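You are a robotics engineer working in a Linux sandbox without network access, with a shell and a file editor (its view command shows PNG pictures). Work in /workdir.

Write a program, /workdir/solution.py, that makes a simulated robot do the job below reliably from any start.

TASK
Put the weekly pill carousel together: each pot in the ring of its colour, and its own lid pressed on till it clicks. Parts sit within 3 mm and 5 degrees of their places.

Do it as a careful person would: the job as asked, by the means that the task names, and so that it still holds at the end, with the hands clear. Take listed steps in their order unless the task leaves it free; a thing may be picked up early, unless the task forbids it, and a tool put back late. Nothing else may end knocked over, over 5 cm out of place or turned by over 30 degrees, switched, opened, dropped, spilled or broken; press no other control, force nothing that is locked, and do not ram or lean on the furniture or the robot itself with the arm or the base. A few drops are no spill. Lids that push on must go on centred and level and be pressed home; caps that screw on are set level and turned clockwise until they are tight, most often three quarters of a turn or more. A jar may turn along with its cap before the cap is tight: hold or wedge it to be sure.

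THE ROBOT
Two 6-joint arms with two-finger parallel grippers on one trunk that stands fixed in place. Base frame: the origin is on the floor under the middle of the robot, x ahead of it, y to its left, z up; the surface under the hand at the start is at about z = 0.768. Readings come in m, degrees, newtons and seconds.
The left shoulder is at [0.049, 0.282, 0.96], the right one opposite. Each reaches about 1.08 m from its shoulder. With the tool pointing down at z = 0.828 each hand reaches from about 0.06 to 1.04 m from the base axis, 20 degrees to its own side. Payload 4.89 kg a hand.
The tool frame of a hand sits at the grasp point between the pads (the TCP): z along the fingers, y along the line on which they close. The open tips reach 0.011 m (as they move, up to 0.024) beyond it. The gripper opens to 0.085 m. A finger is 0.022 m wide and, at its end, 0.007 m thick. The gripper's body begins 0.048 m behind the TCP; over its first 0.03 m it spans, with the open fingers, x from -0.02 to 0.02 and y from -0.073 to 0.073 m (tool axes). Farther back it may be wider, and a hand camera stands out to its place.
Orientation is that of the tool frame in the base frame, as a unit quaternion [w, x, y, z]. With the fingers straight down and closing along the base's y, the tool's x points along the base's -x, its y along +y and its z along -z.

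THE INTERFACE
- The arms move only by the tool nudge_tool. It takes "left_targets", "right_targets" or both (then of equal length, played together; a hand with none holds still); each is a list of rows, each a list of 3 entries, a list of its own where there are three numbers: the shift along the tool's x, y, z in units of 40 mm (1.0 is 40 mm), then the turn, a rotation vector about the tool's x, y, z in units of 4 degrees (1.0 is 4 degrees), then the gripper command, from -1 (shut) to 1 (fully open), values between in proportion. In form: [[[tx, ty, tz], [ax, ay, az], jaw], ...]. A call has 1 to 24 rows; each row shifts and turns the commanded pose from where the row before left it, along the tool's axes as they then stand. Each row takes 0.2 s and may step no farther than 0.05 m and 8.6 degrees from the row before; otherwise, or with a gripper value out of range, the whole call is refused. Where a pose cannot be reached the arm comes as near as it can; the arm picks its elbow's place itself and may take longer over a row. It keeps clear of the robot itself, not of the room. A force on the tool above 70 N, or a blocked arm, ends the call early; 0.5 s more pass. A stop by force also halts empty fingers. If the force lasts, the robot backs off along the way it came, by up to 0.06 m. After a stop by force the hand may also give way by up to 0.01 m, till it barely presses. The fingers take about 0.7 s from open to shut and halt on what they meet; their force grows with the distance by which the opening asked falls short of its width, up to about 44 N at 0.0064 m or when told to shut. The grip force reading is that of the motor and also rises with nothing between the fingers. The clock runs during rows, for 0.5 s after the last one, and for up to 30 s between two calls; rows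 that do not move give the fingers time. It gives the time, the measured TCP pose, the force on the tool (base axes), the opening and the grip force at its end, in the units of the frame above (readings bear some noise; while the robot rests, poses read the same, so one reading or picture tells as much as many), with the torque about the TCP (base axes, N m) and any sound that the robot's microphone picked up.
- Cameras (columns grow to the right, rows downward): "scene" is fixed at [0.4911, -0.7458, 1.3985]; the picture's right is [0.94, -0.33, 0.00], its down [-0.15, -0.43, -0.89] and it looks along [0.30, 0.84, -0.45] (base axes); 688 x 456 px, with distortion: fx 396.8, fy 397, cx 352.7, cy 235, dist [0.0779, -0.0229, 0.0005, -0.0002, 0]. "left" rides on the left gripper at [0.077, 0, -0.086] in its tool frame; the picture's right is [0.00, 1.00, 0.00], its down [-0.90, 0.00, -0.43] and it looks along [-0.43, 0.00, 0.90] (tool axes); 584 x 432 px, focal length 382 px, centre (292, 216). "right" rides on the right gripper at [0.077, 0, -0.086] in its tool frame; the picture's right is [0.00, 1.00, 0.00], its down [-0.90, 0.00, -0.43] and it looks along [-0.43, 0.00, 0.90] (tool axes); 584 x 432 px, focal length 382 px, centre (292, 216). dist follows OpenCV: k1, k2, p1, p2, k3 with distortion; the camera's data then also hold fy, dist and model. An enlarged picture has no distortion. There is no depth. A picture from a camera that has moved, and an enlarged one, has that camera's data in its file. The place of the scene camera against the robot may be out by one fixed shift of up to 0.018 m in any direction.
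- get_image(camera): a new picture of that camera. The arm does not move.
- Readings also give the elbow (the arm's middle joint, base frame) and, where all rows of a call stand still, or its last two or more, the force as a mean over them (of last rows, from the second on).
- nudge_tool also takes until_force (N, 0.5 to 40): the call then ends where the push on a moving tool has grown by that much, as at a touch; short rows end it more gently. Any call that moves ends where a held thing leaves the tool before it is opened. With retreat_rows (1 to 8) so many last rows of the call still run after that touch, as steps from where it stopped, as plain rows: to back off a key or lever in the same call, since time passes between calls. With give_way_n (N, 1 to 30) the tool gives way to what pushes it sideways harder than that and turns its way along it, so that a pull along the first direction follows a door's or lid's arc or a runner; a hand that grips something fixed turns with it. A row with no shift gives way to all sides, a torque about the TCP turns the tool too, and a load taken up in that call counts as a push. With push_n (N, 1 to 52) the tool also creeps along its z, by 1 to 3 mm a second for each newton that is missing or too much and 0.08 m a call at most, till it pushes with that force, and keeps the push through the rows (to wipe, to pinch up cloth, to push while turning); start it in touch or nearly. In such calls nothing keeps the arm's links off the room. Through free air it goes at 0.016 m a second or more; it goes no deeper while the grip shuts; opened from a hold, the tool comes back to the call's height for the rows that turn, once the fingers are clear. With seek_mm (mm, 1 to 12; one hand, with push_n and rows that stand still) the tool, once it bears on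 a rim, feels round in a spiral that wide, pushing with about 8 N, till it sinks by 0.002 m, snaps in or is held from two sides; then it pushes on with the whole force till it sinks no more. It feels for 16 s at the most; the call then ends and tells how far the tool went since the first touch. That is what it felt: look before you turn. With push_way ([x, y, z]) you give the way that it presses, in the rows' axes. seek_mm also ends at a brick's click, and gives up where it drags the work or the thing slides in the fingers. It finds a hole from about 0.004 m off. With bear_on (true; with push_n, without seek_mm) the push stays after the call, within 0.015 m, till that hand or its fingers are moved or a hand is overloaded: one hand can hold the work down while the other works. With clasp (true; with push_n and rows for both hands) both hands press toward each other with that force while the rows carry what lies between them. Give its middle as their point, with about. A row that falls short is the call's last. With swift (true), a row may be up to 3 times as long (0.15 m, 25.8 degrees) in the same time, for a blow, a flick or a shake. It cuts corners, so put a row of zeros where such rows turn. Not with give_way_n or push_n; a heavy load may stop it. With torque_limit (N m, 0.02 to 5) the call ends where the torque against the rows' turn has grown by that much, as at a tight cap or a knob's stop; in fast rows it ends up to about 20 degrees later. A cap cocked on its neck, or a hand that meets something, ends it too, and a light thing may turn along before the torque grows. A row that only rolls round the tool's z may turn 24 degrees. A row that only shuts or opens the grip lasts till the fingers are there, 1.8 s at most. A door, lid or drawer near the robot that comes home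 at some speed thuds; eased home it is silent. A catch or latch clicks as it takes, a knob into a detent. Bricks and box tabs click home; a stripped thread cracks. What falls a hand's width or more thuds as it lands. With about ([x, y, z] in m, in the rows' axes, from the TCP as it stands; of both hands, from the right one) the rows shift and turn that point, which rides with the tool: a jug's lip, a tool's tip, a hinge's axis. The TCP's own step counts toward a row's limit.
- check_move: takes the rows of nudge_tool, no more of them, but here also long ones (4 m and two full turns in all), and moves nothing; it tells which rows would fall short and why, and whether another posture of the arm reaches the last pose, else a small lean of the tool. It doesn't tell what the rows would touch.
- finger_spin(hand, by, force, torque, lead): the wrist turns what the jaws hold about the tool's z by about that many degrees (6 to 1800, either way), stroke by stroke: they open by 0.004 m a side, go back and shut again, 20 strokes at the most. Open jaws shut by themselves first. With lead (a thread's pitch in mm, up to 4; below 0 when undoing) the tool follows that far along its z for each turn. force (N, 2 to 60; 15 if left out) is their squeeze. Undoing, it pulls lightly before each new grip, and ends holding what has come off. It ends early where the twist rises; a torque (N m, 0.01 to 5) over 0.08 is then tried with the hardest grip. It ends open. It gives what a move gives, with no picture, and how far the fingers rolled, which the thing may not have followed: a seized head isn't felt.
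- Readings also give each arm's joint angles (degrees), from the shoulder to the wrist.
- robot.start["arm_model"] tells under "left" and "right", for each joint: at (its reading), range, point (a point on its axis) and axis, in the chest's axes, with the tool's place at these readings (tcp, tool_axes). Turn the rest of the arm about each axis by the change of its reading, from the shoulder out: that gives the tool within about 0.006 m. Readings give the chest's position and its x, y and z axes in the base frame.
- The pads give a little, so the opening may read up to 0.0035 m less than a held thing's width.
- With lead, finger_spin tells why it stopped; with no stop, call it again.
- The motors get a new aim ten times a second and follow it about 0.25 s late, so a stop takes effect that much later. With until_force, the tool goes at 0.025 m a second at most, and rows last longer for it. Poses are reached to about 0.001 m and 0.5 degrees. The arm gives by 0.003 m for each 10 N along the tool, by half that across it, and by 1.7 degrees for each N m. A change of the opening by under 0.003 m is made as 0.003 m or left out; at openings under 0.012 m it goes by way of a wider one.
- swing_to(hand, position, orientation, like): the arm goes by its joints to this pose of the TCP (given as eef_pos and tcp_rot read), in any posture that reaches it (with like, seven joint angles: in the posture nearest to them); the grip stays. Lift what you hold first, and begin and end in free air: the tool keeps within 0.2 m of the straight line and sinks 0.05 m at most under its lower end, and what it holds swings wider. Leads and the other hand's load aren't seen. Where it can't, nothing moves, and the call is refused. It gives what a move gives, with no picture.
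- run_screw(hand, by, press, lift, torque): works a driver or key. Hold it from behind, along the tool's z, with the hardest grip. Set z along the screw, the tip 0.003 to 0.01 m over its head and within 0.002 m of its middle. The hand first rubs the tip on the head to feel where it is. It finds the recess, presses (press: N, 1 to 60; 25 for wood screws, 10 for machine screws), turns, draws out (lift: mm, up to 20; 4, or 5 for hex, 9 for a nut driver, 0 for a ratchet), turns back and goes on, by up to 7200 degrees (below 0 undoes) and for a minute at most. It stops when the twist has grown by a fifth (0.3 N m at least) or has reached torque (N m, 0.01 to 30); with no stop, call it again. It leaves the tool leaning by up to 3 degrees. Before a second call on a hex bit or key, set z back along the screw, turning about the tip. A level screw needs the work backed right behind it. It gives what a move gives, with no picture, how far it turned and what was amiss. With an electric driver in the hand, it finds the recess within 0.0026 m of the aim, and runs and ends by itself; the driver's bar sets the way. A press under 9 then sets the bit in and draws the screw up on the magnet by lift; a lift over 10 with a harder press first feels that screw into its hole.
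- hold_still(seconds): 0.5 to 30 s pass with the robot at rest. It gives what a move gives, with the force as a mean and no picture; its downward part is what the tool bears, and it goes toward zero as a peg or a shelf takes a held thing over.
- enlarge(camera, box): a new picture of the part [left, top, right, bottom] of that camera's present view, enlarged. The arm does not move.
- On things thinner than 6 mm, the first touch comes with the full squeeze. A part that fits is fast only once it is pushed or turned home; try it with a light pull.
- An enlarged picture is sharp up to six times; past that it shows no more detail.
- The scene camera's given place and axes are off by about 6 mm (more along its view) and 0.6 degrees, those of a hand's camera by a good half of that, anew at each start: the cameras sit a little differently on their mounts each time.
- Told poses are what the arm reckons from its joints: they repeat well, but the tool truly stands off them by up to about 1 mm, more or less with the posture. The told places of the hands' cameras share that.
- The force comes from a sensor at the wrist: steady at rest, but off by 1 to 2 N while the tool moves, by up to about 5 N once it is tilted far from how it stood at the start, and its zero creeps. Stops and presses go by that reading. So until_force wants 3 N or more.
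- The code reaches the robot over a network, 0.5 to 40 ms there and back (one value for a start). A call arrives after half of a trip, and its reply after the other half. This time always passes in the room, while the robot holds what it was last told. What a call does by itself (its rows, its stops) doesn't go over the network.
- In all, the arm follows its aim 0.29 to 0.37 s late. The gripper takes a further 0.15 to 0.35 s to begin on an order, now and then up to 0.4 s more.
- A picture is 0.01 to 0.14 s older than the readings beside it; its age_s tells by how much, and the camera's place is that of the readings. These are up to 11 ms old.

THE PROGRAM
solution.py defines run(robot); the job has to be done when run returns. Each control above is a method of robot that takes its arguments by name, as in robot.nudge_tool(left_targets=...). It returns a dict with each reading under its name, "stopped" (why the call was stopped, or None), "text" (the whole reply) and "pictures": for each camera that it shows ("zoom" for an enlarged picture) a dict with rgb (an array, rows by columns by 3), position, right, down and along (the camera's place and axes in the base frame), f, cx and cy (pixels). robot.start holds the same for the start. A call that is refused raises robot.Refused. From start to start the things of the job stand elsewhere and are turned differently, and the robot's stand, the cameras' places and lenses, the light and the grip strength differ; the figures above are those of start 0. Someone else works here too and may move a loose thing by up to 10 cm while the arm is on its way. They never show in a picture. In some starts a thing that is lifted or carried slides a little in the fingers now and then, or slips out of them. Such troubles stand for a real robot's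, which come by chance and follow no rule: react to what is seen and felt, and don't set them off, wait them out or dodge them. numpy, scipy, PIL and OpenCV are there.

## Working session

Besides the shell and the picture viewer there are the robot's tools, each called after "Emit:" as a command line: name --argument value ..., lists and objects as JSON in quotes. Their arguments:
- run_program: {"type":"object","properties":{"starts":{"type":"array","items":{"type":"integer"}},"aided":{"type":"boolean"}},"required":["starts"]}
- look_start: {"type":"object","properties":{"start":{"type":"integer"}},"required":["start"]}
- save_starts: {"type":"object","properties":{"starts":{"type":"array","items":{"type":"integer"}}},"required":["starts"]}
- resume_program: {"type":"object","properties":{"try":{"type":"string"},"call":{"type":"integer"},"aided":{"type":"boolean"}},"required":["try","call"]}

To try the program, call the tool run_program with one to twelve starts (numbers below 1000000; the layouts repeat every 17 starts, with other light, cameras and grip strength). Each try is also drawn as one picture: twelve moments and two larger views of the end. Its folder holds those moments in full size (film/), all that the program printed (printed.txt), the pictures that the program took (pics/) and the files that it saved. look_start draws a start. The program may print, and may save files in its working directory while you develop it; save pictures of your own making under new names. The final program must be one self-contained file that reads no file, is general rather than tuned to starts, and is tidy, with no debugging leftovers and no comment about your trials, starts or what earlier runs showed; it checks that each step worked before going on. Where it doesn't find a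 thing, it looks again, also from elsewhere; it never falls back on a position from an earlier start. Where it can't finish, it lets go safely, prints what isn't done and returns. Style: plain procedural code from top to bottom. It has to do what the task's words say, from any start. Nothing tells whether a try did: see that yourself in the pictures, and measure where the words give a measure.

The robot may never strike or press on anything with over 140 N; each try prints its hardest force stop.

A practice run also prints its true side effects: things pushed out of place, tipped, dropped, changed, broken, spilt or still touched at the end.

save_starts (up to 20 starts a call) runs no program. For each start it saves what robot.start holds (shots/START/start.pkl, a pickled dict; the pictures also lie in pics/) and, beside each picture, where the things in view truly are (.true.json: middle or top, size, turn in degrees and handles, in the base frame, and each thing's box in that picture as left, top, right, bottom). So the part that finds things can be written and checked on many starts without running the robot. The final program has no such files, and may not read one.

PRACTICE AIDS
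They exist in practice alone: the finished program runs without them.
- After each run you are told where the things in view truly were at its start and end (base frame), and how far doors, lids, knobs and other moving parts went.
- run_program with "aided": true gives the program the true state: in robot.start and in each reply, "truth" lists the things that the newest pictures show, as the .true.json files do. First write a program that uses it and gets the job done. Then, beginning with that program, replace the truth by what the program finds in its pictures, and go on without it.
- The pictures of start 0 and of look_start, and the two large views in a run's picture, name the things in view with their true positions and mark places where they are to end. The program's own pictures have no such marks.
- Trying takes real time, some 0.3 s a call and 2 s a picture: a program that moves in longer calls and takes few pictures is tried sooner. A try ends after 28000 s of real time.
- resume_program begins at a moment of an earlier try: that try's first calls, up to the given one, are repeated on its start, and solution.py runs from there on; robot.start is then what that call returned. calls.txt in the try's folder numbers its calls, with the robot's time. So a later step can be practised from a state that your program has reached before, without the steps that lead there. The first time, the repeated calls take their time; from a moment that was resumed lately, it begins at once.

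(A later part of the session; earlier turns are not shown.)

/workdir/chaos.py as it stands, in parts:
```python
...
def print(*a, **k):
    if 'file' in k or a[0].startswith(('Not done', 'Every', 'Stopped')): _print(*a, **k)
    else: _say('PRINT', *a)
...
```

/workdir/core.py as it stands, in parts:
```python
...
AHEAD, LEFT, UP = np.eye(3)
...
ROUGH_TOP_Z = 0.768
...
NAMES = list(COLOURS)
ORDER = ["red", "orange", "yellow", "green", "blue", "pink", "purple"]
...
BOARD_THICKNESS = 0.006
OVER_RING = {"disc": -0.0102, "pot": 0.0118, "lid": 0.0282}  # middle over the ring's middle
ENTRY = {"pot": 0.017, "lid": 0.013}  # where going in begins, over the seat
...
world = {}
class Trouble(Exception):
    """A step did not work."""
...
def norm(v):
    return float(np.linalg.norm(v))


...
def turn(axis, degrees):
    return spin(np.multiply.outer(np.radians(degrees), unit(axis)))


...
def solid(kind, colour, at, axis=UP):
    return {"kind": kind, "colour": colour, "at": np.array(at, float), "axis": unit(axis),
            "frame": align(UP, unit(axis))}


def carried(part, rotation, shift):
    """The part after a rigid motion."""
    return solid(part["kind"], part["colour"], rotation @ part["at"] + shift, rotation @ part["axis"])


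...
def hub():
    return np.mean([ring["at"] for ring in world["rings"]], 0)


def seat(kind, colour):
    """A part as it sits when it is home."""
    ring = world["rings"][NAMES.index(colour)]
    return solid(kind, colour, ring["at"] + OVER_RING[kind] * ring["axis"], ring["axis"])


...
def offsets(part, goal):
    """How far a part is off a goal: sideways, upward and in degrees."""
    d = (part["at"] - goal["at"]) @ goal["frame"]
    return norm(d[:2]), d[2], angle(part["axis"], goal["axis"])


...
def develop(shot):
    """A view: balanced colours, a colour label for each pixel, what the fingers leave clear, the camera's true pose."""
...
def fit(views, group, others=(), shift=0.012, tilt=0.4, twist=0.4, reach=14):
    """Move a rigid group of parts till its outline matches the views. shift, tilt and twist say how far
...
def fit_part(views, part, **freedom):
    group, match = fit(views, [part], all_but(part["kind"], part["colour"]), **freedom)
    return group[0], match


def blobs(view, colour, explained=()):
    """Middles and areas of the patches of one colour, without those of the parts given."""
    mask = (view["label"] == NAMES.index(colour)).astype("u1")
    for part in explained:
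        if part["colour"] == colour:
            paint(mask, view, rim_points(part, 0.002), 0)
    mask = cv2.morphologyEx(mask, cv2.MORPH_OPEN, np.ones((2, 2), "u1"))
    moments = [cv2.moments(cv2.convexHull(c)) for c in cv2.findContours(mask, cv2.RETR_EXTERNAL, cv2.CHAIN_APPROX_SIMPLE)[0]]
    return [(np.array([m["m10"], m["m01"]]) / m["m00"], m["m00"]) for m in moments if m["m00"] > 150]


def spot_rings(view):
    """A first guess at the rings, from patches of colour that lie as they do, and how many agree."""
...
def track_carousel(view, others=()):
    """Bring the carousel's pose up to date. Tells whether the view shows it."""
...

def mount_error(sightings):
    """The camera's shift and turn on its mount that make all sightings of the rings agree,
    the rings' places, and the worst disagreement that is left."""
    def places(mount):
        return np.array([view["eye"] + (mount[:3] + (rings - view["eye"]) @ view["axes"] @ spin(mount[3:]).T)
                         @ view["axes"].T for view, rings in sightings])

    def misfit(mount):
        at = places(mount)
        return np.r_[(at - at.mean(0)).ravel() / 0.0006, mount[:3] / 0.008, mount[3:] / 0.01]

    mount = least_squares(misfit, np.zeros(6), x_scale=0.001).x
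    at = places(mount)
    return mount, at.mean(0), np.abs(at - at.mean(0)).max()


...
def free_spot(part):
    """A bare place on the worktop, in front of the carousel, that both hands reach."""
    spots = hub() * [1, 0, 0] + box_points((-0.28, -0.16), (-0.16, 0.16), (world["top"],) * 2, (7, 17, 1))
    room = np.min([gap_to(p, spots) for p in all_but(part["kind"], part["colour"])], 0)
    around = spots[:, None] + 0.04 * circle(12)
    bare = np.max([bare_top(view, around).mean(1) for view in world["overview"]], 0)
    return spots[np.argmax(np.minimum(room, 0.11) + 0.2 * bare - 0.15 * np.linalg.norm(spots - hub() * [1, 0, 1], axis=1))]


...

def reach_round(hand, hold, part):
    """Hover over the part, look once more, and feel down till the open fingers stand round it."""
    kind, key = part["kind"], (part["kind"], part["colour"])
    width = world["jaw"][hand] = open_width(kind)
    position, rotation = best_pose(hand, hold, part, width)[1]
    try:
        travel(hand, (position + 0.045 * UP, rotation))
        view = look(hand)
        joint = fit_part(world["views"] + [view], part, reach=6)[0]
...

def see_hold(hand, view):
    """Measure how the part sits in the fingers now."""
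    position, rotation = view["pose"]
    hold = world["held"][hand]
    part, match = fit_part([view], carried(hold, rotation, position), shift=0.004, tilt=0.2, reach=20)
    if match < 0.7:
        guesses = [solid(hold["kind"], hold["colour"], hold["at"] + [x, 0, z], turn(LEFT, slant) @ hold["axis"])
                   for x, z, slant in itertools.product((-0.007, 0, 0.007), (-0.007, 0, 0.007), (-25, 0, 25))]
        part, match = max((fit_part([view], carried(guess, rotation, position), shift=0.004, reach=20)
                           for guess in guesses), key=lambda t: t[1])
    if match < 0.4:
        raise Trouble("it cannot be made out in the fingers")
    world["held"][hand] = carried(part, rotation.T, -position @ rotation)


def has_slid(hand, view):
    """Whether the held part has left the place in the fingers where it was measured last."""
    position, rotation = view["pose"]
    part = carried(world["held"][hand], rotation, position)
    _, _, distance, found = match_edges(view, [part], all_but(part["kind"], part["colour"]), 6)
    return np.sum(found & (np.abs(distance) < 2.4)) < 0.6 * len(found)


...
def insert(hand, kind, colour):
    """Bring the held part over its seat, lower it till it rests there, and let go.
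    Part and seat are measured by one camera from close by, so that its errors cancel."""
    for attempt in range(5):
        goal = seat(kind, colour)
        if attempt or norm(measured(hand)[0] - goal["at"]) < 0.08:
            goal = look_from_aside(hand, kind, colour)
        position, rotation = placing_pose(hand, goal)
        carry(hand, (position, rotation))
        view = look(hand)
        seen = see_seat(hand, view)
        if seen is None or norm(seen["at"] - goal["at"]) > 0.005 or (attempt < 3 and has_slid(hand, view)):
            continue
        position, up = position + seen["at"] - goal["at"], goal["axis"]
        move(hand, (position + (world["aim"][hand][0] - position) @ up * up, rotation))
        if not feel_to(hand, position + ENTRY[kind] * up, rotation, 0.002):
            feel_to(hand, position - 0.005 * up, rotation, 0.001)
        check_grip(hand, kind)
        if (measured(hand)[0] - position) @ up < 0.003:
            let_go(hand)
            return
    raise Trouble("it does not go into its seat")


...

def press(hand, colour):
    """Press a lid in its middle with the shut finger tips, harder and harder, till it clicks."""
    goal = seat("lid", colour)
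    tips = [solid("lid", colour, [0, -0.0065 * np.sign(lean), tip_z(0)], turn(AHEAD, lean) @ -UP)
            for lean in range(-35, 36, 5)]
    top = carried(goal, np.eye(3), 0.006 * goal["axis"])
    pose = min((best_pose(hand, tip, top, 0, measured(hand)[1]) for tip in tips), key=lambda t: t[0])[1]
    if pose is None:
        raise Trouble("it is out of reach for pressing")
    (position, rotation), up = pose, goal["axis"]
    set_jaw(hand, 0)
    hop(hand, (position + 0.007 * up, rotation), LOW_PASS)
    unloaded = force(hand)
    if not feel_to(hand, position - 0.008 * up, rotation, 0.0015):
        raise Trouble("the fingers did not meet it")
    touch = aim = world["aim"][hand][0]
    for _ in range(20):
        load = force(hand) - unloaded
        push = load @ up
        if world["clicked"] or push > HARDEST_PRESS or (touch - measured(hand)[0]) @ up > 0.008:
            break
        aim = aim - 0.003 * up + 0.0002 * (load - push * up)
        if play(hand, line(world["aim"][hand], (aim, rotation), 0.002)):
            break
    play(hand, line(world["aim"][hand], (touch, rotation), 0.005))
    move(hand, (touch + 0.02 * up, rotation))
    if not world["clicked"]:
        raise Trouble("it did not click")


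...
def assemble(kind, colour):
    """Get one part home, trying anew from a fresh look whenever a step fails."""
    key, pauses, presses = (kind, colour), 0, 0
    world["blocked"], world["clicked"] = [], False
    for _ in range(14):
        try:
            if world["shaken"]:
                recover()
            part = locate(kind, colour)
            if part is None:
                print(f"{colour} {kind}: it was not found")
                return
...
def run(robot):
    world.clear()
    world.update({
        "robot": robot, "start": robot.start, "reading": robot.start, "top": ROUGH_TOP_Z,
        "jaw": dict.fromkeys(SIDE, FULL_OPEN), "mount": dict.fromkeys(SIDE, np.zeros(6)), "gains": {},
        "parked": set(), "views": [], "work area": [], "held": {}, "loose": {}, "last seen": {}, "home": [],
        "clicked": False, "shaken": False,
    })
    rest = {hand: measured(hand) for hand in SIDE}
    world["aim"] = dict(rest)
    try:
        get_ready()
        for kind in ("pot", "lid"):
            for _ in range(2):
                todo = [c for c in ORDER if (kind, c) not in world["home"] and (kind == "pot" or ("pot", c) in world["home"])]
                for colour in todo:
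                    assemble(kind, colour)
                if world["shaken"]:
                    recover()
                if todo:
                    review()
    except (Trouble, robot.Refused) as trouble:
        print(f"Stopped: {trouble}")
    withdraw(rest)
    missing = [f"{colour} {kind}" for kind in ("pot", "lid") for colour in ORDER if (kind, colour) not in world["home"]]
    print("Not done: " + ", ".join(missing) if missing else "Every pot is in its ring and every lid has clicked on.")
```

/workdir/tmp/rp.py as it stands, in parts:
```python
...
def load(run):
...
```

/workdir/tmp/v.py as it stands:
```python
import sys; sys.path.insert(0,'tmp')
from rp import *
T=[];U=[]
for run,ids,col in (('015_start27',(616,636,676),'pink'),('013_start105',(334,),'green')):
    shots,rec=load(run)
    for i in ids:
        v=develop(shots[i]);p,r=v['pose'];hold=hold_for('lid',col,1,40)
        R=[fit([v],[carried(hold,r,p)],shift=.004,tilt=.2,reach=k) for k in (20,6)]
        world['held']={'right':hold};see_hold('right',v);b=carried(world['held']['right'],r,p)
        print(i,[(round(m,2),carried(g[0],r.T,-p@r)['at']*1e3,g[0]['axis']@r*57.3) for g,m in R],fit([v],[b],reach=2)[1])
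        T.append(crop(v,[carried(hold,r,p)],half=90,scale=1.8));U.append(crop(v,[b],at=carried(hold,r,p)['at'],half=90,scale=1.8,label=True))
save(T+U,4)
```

View /workdir/tmp/o.png

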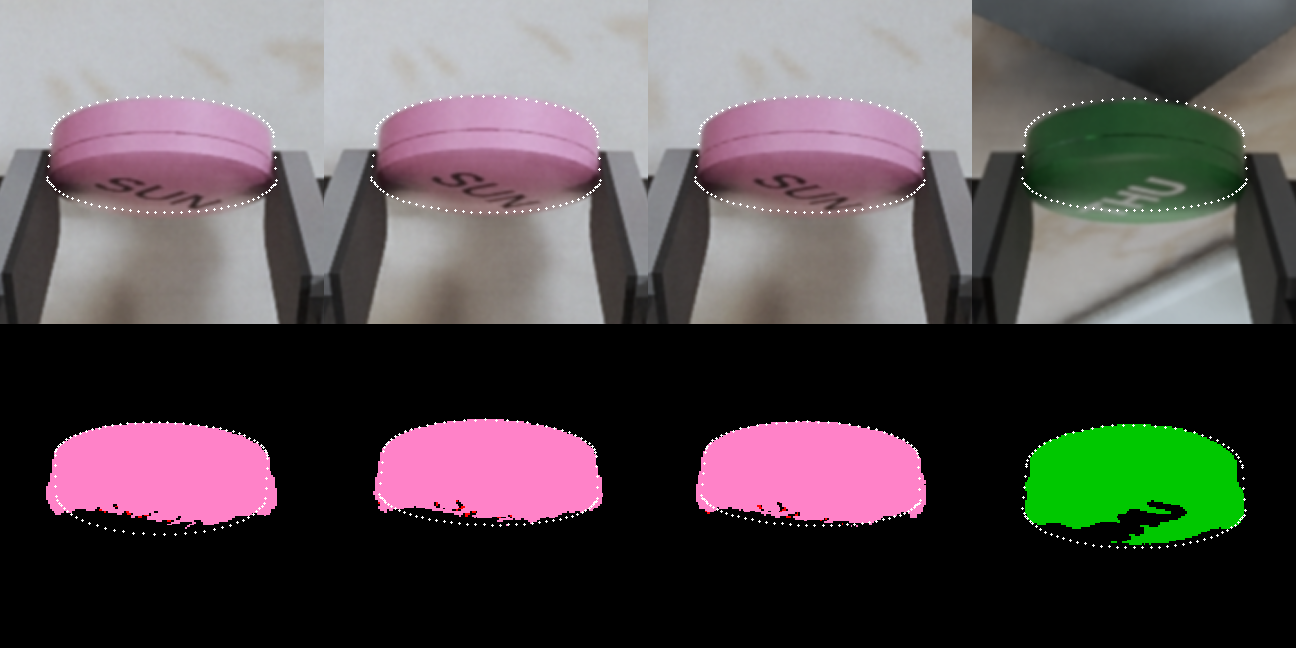

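```bash
cd /workdir && cp core.py tmp/core_v6.py && cat > tmp/edit.py <<'E'
s=open('tmp/core_v6.py').read()
def rep(a,b):
    global s
    assert s.count(a)==1,(s.count(a),a)
    s=s.replace(a,b)
def cut(name):
    global s
    i=s.index('\ndef '+name+'(')+1; j=s.index('\n\n\n',i)+3
    t=s[i:j]; s=s[:i]+s[j:]; return t
cut('see_hold'); slid=cut('has_slid')
rep('def reach_round(','''def see_hold(hand, view):
    """Measure how the part sits in the fingers now. Of poses that match alike, the one nearest to the last wins."""
    position, rotation = view["pose"]
    hold = world["held"][hand]
    last = carried(hold, rotation, position)
    fits = [fit_part([view], last, shift=0.004, tilt=0.2, reach=20)]
    if fits[0][1] < 0.7:
        fits.append(fit_part([view], last, shift=0.0003, tilt=0.01, twist=0.01, reach=4))
        for x, z, slant in itertools.product((-0.007, 0, 0.007), (-0.007, 0, 0.007), (-25, 0, 25)):
            guess = solid(hold["kind"], hold["colour"], hold["at"] + [x, 0, z], turn(LEFT, slant) @ hold["axis"])
            fits.append(fit_part([view], carried(guess, rotation, position), shift=0.004, reach=20))
    part, match = max(fits, key=lambda f: f[1] - norm(f[0]["at"] - last["at"]) / 0.04 - offsets(f[0], last)[2] / 200)
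    if match < 0.35:
        raise Trouble("it cannot be made out in the fingers")
    world["held"][hand] = carried(part, rotation.T, -position @ rotation)


'''+slid+'def reach_round(')
rep('@ up < 0.003:\n            let_go','@ up < 0.0045:\n            let_go')
open('core.py','w').write(s)
E
python3 tmp/edit.py && sed -i "s/        print(i,.*/        print(i,world['held']['right']['at']*1e3,world['held']['right']['axis']*57.3)/" tmp/v.py && python3 tmp/v.py
python3 - <<'E'
import re,glob,numpy as np,pickle
np.set_printoptions(precision=1,suppress=True)
big=[]
for f in sorted(glob.glob('/workdir/runs/01[345]_*/dbg.txt')):
    z=None
    for l in open(f):
        m=re.search(r'feel_to.*0.001\) -> \w+ off\[(.*)\]',l)
        if m: z=float(m[1].split()[2])-5
        if ' take ' in l or 'has_slid' in l: z=None
        if 'look_from_aside' in l and z is not None: big.append((f[14:25],l.split(',')[1],round(z,1)))
print(big)
# true height of lids before and after the press
for run in ('015_start26','015_start28','015_start31'):
    st,rec=pickle.load(open(f'/workdir/runs/{run}/rec.pkl','rb'));out=[];p=''
    for l in open(f'/workdir/runs/{run}/dbg.txt'):
        m=re.search(r'^\[(\d+)\] sits_home \(\((V|V,V)\),lid,(\w+)',l)
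        if m:
            T={t['name']:t for t in rec[int(m[1])-1][2]['truth']}
            out.append(f"{(T[m[3]+' pot lid']['centre'][2]-T['pill carousel base']['centre'][2])*1e3:.0f}/{p.split('[')[2].split()[1]}")
        p=l
    print(run,*out)
E
```

```text
616 [ 4.8 -0.3 24.8] [-37.5   0.  -43.3]
636 [ 4.9  0.5 26.6] [-38.5  -0.5 -42.4]
676 [ 4.7  0.1 26.4] [-38.8  -0.7 -42.2]
334 [ 5.  -0.1 21. ] [-33.6  -0.2 -46.4]
[('014_start40', 'lid', 6.2), ('014_start50', 'pot', 15.9), ('015_start26', 'lid', 3.1), ('015_start26', 'lid', 3.1), ('015_start26', 'lid', 3.1), ('015_start31', 'lid', 3.3)]
015_start26 34/1.1 34/1.4 34/1. 34/1.3 34/1.1 34/2.9 34/0.9 33/1.3 33/0.6 33/0.8 33/1.2 33/1.9 33/2.4 33/1.9 33/1.3 33/0.6 33/0.8 33/1.2 33/1.9 33/2.4 33/1.9
015_start28 34/0.7 34/1.3 34/0.8 34/1. 34/0.9 34/2.1 34/0.6 33/0.9 33/0.6 33/0.9 33/1.5 33/1.7 33/1.5 33/1.3 33/0.9 33/0.6 33/0.9 33/1.5 33/1.7 33/1.5 33/1.3
015_start31 34/1.2 34/0.8 34/0.7 34/0.9 34/0.6 34/2.7 34/0.6 33/-0.3 33/0.2 33/0. 33/0.2 33/0. 33/0.1 33/-0.1 33/-0.3 33/0.2 33/0. 33/0.2 33/0. 33/0.1 33/-0.1
```

```bash
cd /workdir && sed -i 's/"lid": 0.0282}/"lid": 0.0288}/; s/@ up < 0.0045:/@ up < 0.004:/' core.py && for r in 014_start40 014_start50; do grep -m1 -B12 -A5 "look_from_aside" runs/$r/dbg.txt | grep "plan\|see_\|feel_to\|slid" | cut -c1-150; done
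```

```text
[482] plan (<pink lid [ 887.4 -108.9  767.8] ax[ 1.  -1.1 57.3]>) -> (right,<pink lid [ 0.   0.  19.4] ax[ -5.    0.  -57.1]>,<pink lid [829.2  -2.9 8
[486] feel_to (right,yaw-12lean5,0.004) -> False off[-0.1  0.2  0. ]
[487] feel_to (right,yaw-12lean5,0.002) -> False off[-0.6  0.1 -0.4]
[490] see_hold <pink lid [-0.6 -0.5 18.5] ax[ -4.8  -0.  -57.1]>
[493] see_seat (right,V) -> <pink lid [829.7  -3.1 804.6] ax[ 0.2  0.5 57.3]> 
[493] has_slid (right,V) -> False 
[495] feel_to (right,yaw-19lean5,0.002) -> False off[ 0.3  0.7 -0.5]
[496] feel_to (right,yaw-19lean5,0.001) -> True off[ 0.3  0.7 11.2]
[498] see_hold <pink lid [-0.  -0.1 18.7] ax[ -4.2   0.1 -57.1]>
[498] see_seat (right,V) -> <pink lid [830.2  -3.3 804.3] ax[ 0.2  0.5 57.3]> 
[500] see_seat (right,V) -> <pink lid [829.7  -3.3 804.8] ax[-0.4  0.  57.3]> 
[500] has_slid (right,V) -> False 
[502] feel_to (right,yaw-23lean4,0.002) -> False off[-0.7 -0.2  0.1]
[503] feel_to (right,yaw-23lean4,0.001) -> True off[-0.1  0.2  7. ]
[51] plan (<red pot [1031.1  212.4  791.5] ax[15.6 -0.9 55.1]>) -> (left,<red pot [ 6.4  0.  23.5] ax[-40.5   0.  -40.5]>,<red pot [944.4 -68.2 801.5]
[56] feel_to (left,yaw21lean32,0.004) -> False off[-0.4  0.3 -0. ]
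[57] feel_to (left,yaw21lean32,0.002) -> False off[-0.1 -0.1 -0. ]
[60] see_hold <red pot [ 6.2 -0.3 24.8] ax[-38.6   0.2 -42.4]>
[64] see_seat (left,V) -> <red pot [945.4 -68.6 801.9] ax[-0.1 -0.1 57.3]> 
[64] has_slid (left,V) -> False 
[66] feel_to (left,yaw-5lean42,0.002) -> False off[0.3 0.2 0.7]
[67] feel_to (left,yaw-5lean42,0.001) -> True off[ 0.1 -0.3 20.9]
[69] see_hold <red pot [17.1  0.2 35.7] ax[-39.4   0.1 -41.6]>
[69] see_seat (left,V) -> <red pot [944.1 -67.9 801.5] ax[-0.1 -0.1 57.3]> 
[71] see_seat (left,V) -> <red pot [944.2 -68.1 801.9] ax[-0.1 -0.1 57.3]> 
[71] has_slid (left,V) -> False 
[73] feel_to (left,yaw-0lean44,0.002) -> False off[-0.3  0.2  0.2]
[74] feel_to (left,yaw-0lean44,0.001) -> True off[-0.9  0.1  5.9]
```

```bash
cd /workdir && python3 - <<'E'
s=open('core.py').read()
def rep(a,b):
    global s
    assert s.count(a)==1,(s.count(a),a)
    s=s.replace(a,b)
rep('world["blocked"], world["clicked"] = [], False','world["blocked"], world["clicked"] = [], key in world["pressed"]')
rep('''                press(hand, colour)
''','''                press(hand, colour)
                world["pressed"].add(key)
''')
rep('"clicked": False, "shaken": False,','"pressed": set(), "clicked": False, "shaken": False,')
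open('core.py','w').write(s)
E
cat > tmp/rev.py <<'E'
import sys; sys.path.insert(0,'tmp')
from rp import *
import glob
np.set_printoptions(precision=2)
for run in [r[5:] for r in sorted(glob.glob('runs/01[35]_*'))]:
    shots,rec=load(run)
    idx=sorted(shots);world['top']=ROUGH_TOP_Z
    k=[int(l[1:l.index(']')]) for l in open(f'runs/{run}/dbg.txt') if 'mount_error' in l][-1];k=idx.index(k)
    rings,_=spot_rings(develop(shots[idx[k]]));rings,m=fit([develop(shots[i]) for i in idx[k-6:k+1]],rings,shift=.02,tilt=.05,reach=20);world['rings']=rings;world['top']=hub()[2]-.0202
    world['home']=list(itertools.product(('pot','lid'),NAMES));V=[develop(shots[i]) for i in idx[-2:]]
    for v in V+V: track_carousel(v)
    R=[]
    for c in NAMES:
        p,m=fit_part(V,seat('lid',c),shift=.003,tilt=.06,reach=10);R.append(np.r_[m,np.array(offsets(p,seat('lid',c)))*[1e3,1e3,1]])
    R=np.array(R);print(run,'match',R[:,0],'max',np.abs(R[:,1:]).max(0))
E
python3 tmp/rev.py; python3 - <<'E'
import ast,re
s=open('/workdir/core.py').read();t=ast.parse(s)
names=[n.name for n in t.body if isinstance(n,ast.FunctionDef)]+[x.id for n in t.body if isinstance(n,ast.Assign) for x in ast.walk(n.targets[0]) if isinstance(x,ast.Name)]
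print([n for n in names if len(re.findall(r'\b'+n+r'\b',s))<2], [i+1 for i,l in enumerate(s.split('\n')) if len(l)>120], s.count('\n'))
E
```

```text
013_start101 match [0.87 0.92 0.92 0.92 0.92 0.89 0.86] max [0.54 0.55 0.74]
013_start102 match [0.86 0.92 0.9  0.92 0.92 0.92 0.91] max [0.99 1.46 0.71]
013_start105 match [0.89 0.86 0.91 0.92 0.92 0.92 0.91] max [1.01 0.95 0.86]
013_start107 match [0.91 0.91 0.92 0.91 0.92 0.91 0.91] max [0.66 0.63 1.48]
013_start110 match [0.9  0.9  0.92 0.92 0.92 0.89 0.83] max [1.29 1.41 1.12]
013_start114 match [0.87 0.92 0.92 0.92 0.92 0.9  0.91] max [0.88 1.38 1.08]
015_start23 match [0.87 0.92 0.92 0.92 0.92 0.9  0.89] max [0.61 0.43 0.8 ]
015_start26 match [0.88 0.87 0.89 0.92 0.92 0.92 0.91] max [1.72 1.87 0.56]
015_start27 match [0.88 0.91 0.92 0.92 0.92 0.92 0.89] max [1.06 0.75 1.16]
015_start28 match [0.9  0.9  0.92 0.9  0.92 0.92 0.89] max [0.97 1.44 1.41]
015_start29 match [0.89 0.91 0.92 0.92 0.92 0.92 0.89] max [1.18 1.21 0.62]
015_start31 match [0.9  0.92 0.92 0.92 0.92 0.9  0.87] max [0.33 0.39 0.81]
['run'] [554, 875, 1242] 1253
```

```bash
cd /workdir && python3 - <<'E'
s=open('core.py').read()
def rep(a,b):
    global s
    assert s.count(a)==1,(s.count(a),a)
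    s=s.replace(a,b)
rep('''    moments = [cv2.moments(cv2.convexHull(c)) for c in cv2.findContours(mask, cv2.RETR_EXTERNAL, cv2.CHAIN_APPROX_SIMPLE)[0]]
''','''    contours = cv2.findContours(mask, cv2.RETR_EXTERNAL, cv2.CHAIN_APPROX_SIMPLE)[0]
    moments = [cv2.moments(cv2.convexHull(contour)) for contour in contours]
''')
rep('''    return spots[np.argmax(np.minimum(room, 0.11) + 0.2 * bare - 0.15 * np.linalg.norm(spots - hub() * [1, 0, 1], axis=1))]
''','''    far = np.linalg.norm(spots - hub() * [1, 0, 1], axis=1)
    return spots[np.argmax(np.minimum(room, 0.11) + 0.2 * bare - 0.15 * far)]
''')
rep('''                todo = [c for c in ORDER if (kind, c) not in world["home"] and (kind == "pot" or ("pot", c) in world["home"])]
''','''                home = world["home"]
                todo = [c for c in ORDER if (kind, c) not in home and (kind == "pot" or ("pot", c) in home)]
''')
open('core.py','w').write(s)
E
python3 -c "import core" && cp core.py solution.py && grep -n "#" solution.py | grep -v "# -----" | cut -c1-140; grep -n "open(\|truth\|pickle" solution.py
```

```text
22:TALL_THINGS = 0.155  # how high things round the work area may stand
23:LOW_PASS, HIGH_PASS = 0.066, 0.16  # heights that clear the carousel, and those things
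24:CLEARANCE = {"pot": 0.017, "lid": 0.011}  # under a carried part: if it falls, the fingers don't drag it along
26:# Hue range (degrees) and least saturation, clockwise round the carousel.
35:# Radius, height and radius of the bore.
40:ROUNDING = {"ring": (0.0, 0.0), "pot": (0.0008, 0.002), "lid": (0.0015, 0.0005)}  # of upper and lower edge
43:OVER_RING = {"disc": -0.0102, "pot": 0.0118, "lid": 0.0288}  # middle over the ring's middle
44:ENTRY = {"pot": 0.017, "lid": 0.013}  # where going in begins, over the seat
307:    share = 0.3 if norm(error) < 0.002 else 1.0  # small errors are mostly the joints' play
499:    # To the pixel: where the part's colour ends, or where it darkens into the mouth.
510:    # Finer: the middle of the steepest change, of hue more than of brightness, for the shadows' sake.
812:    above, room = (0.009, 0.0125) if kind == "pot" else (0.0, 0.0038)  # grip point, and room for the pads below it
```

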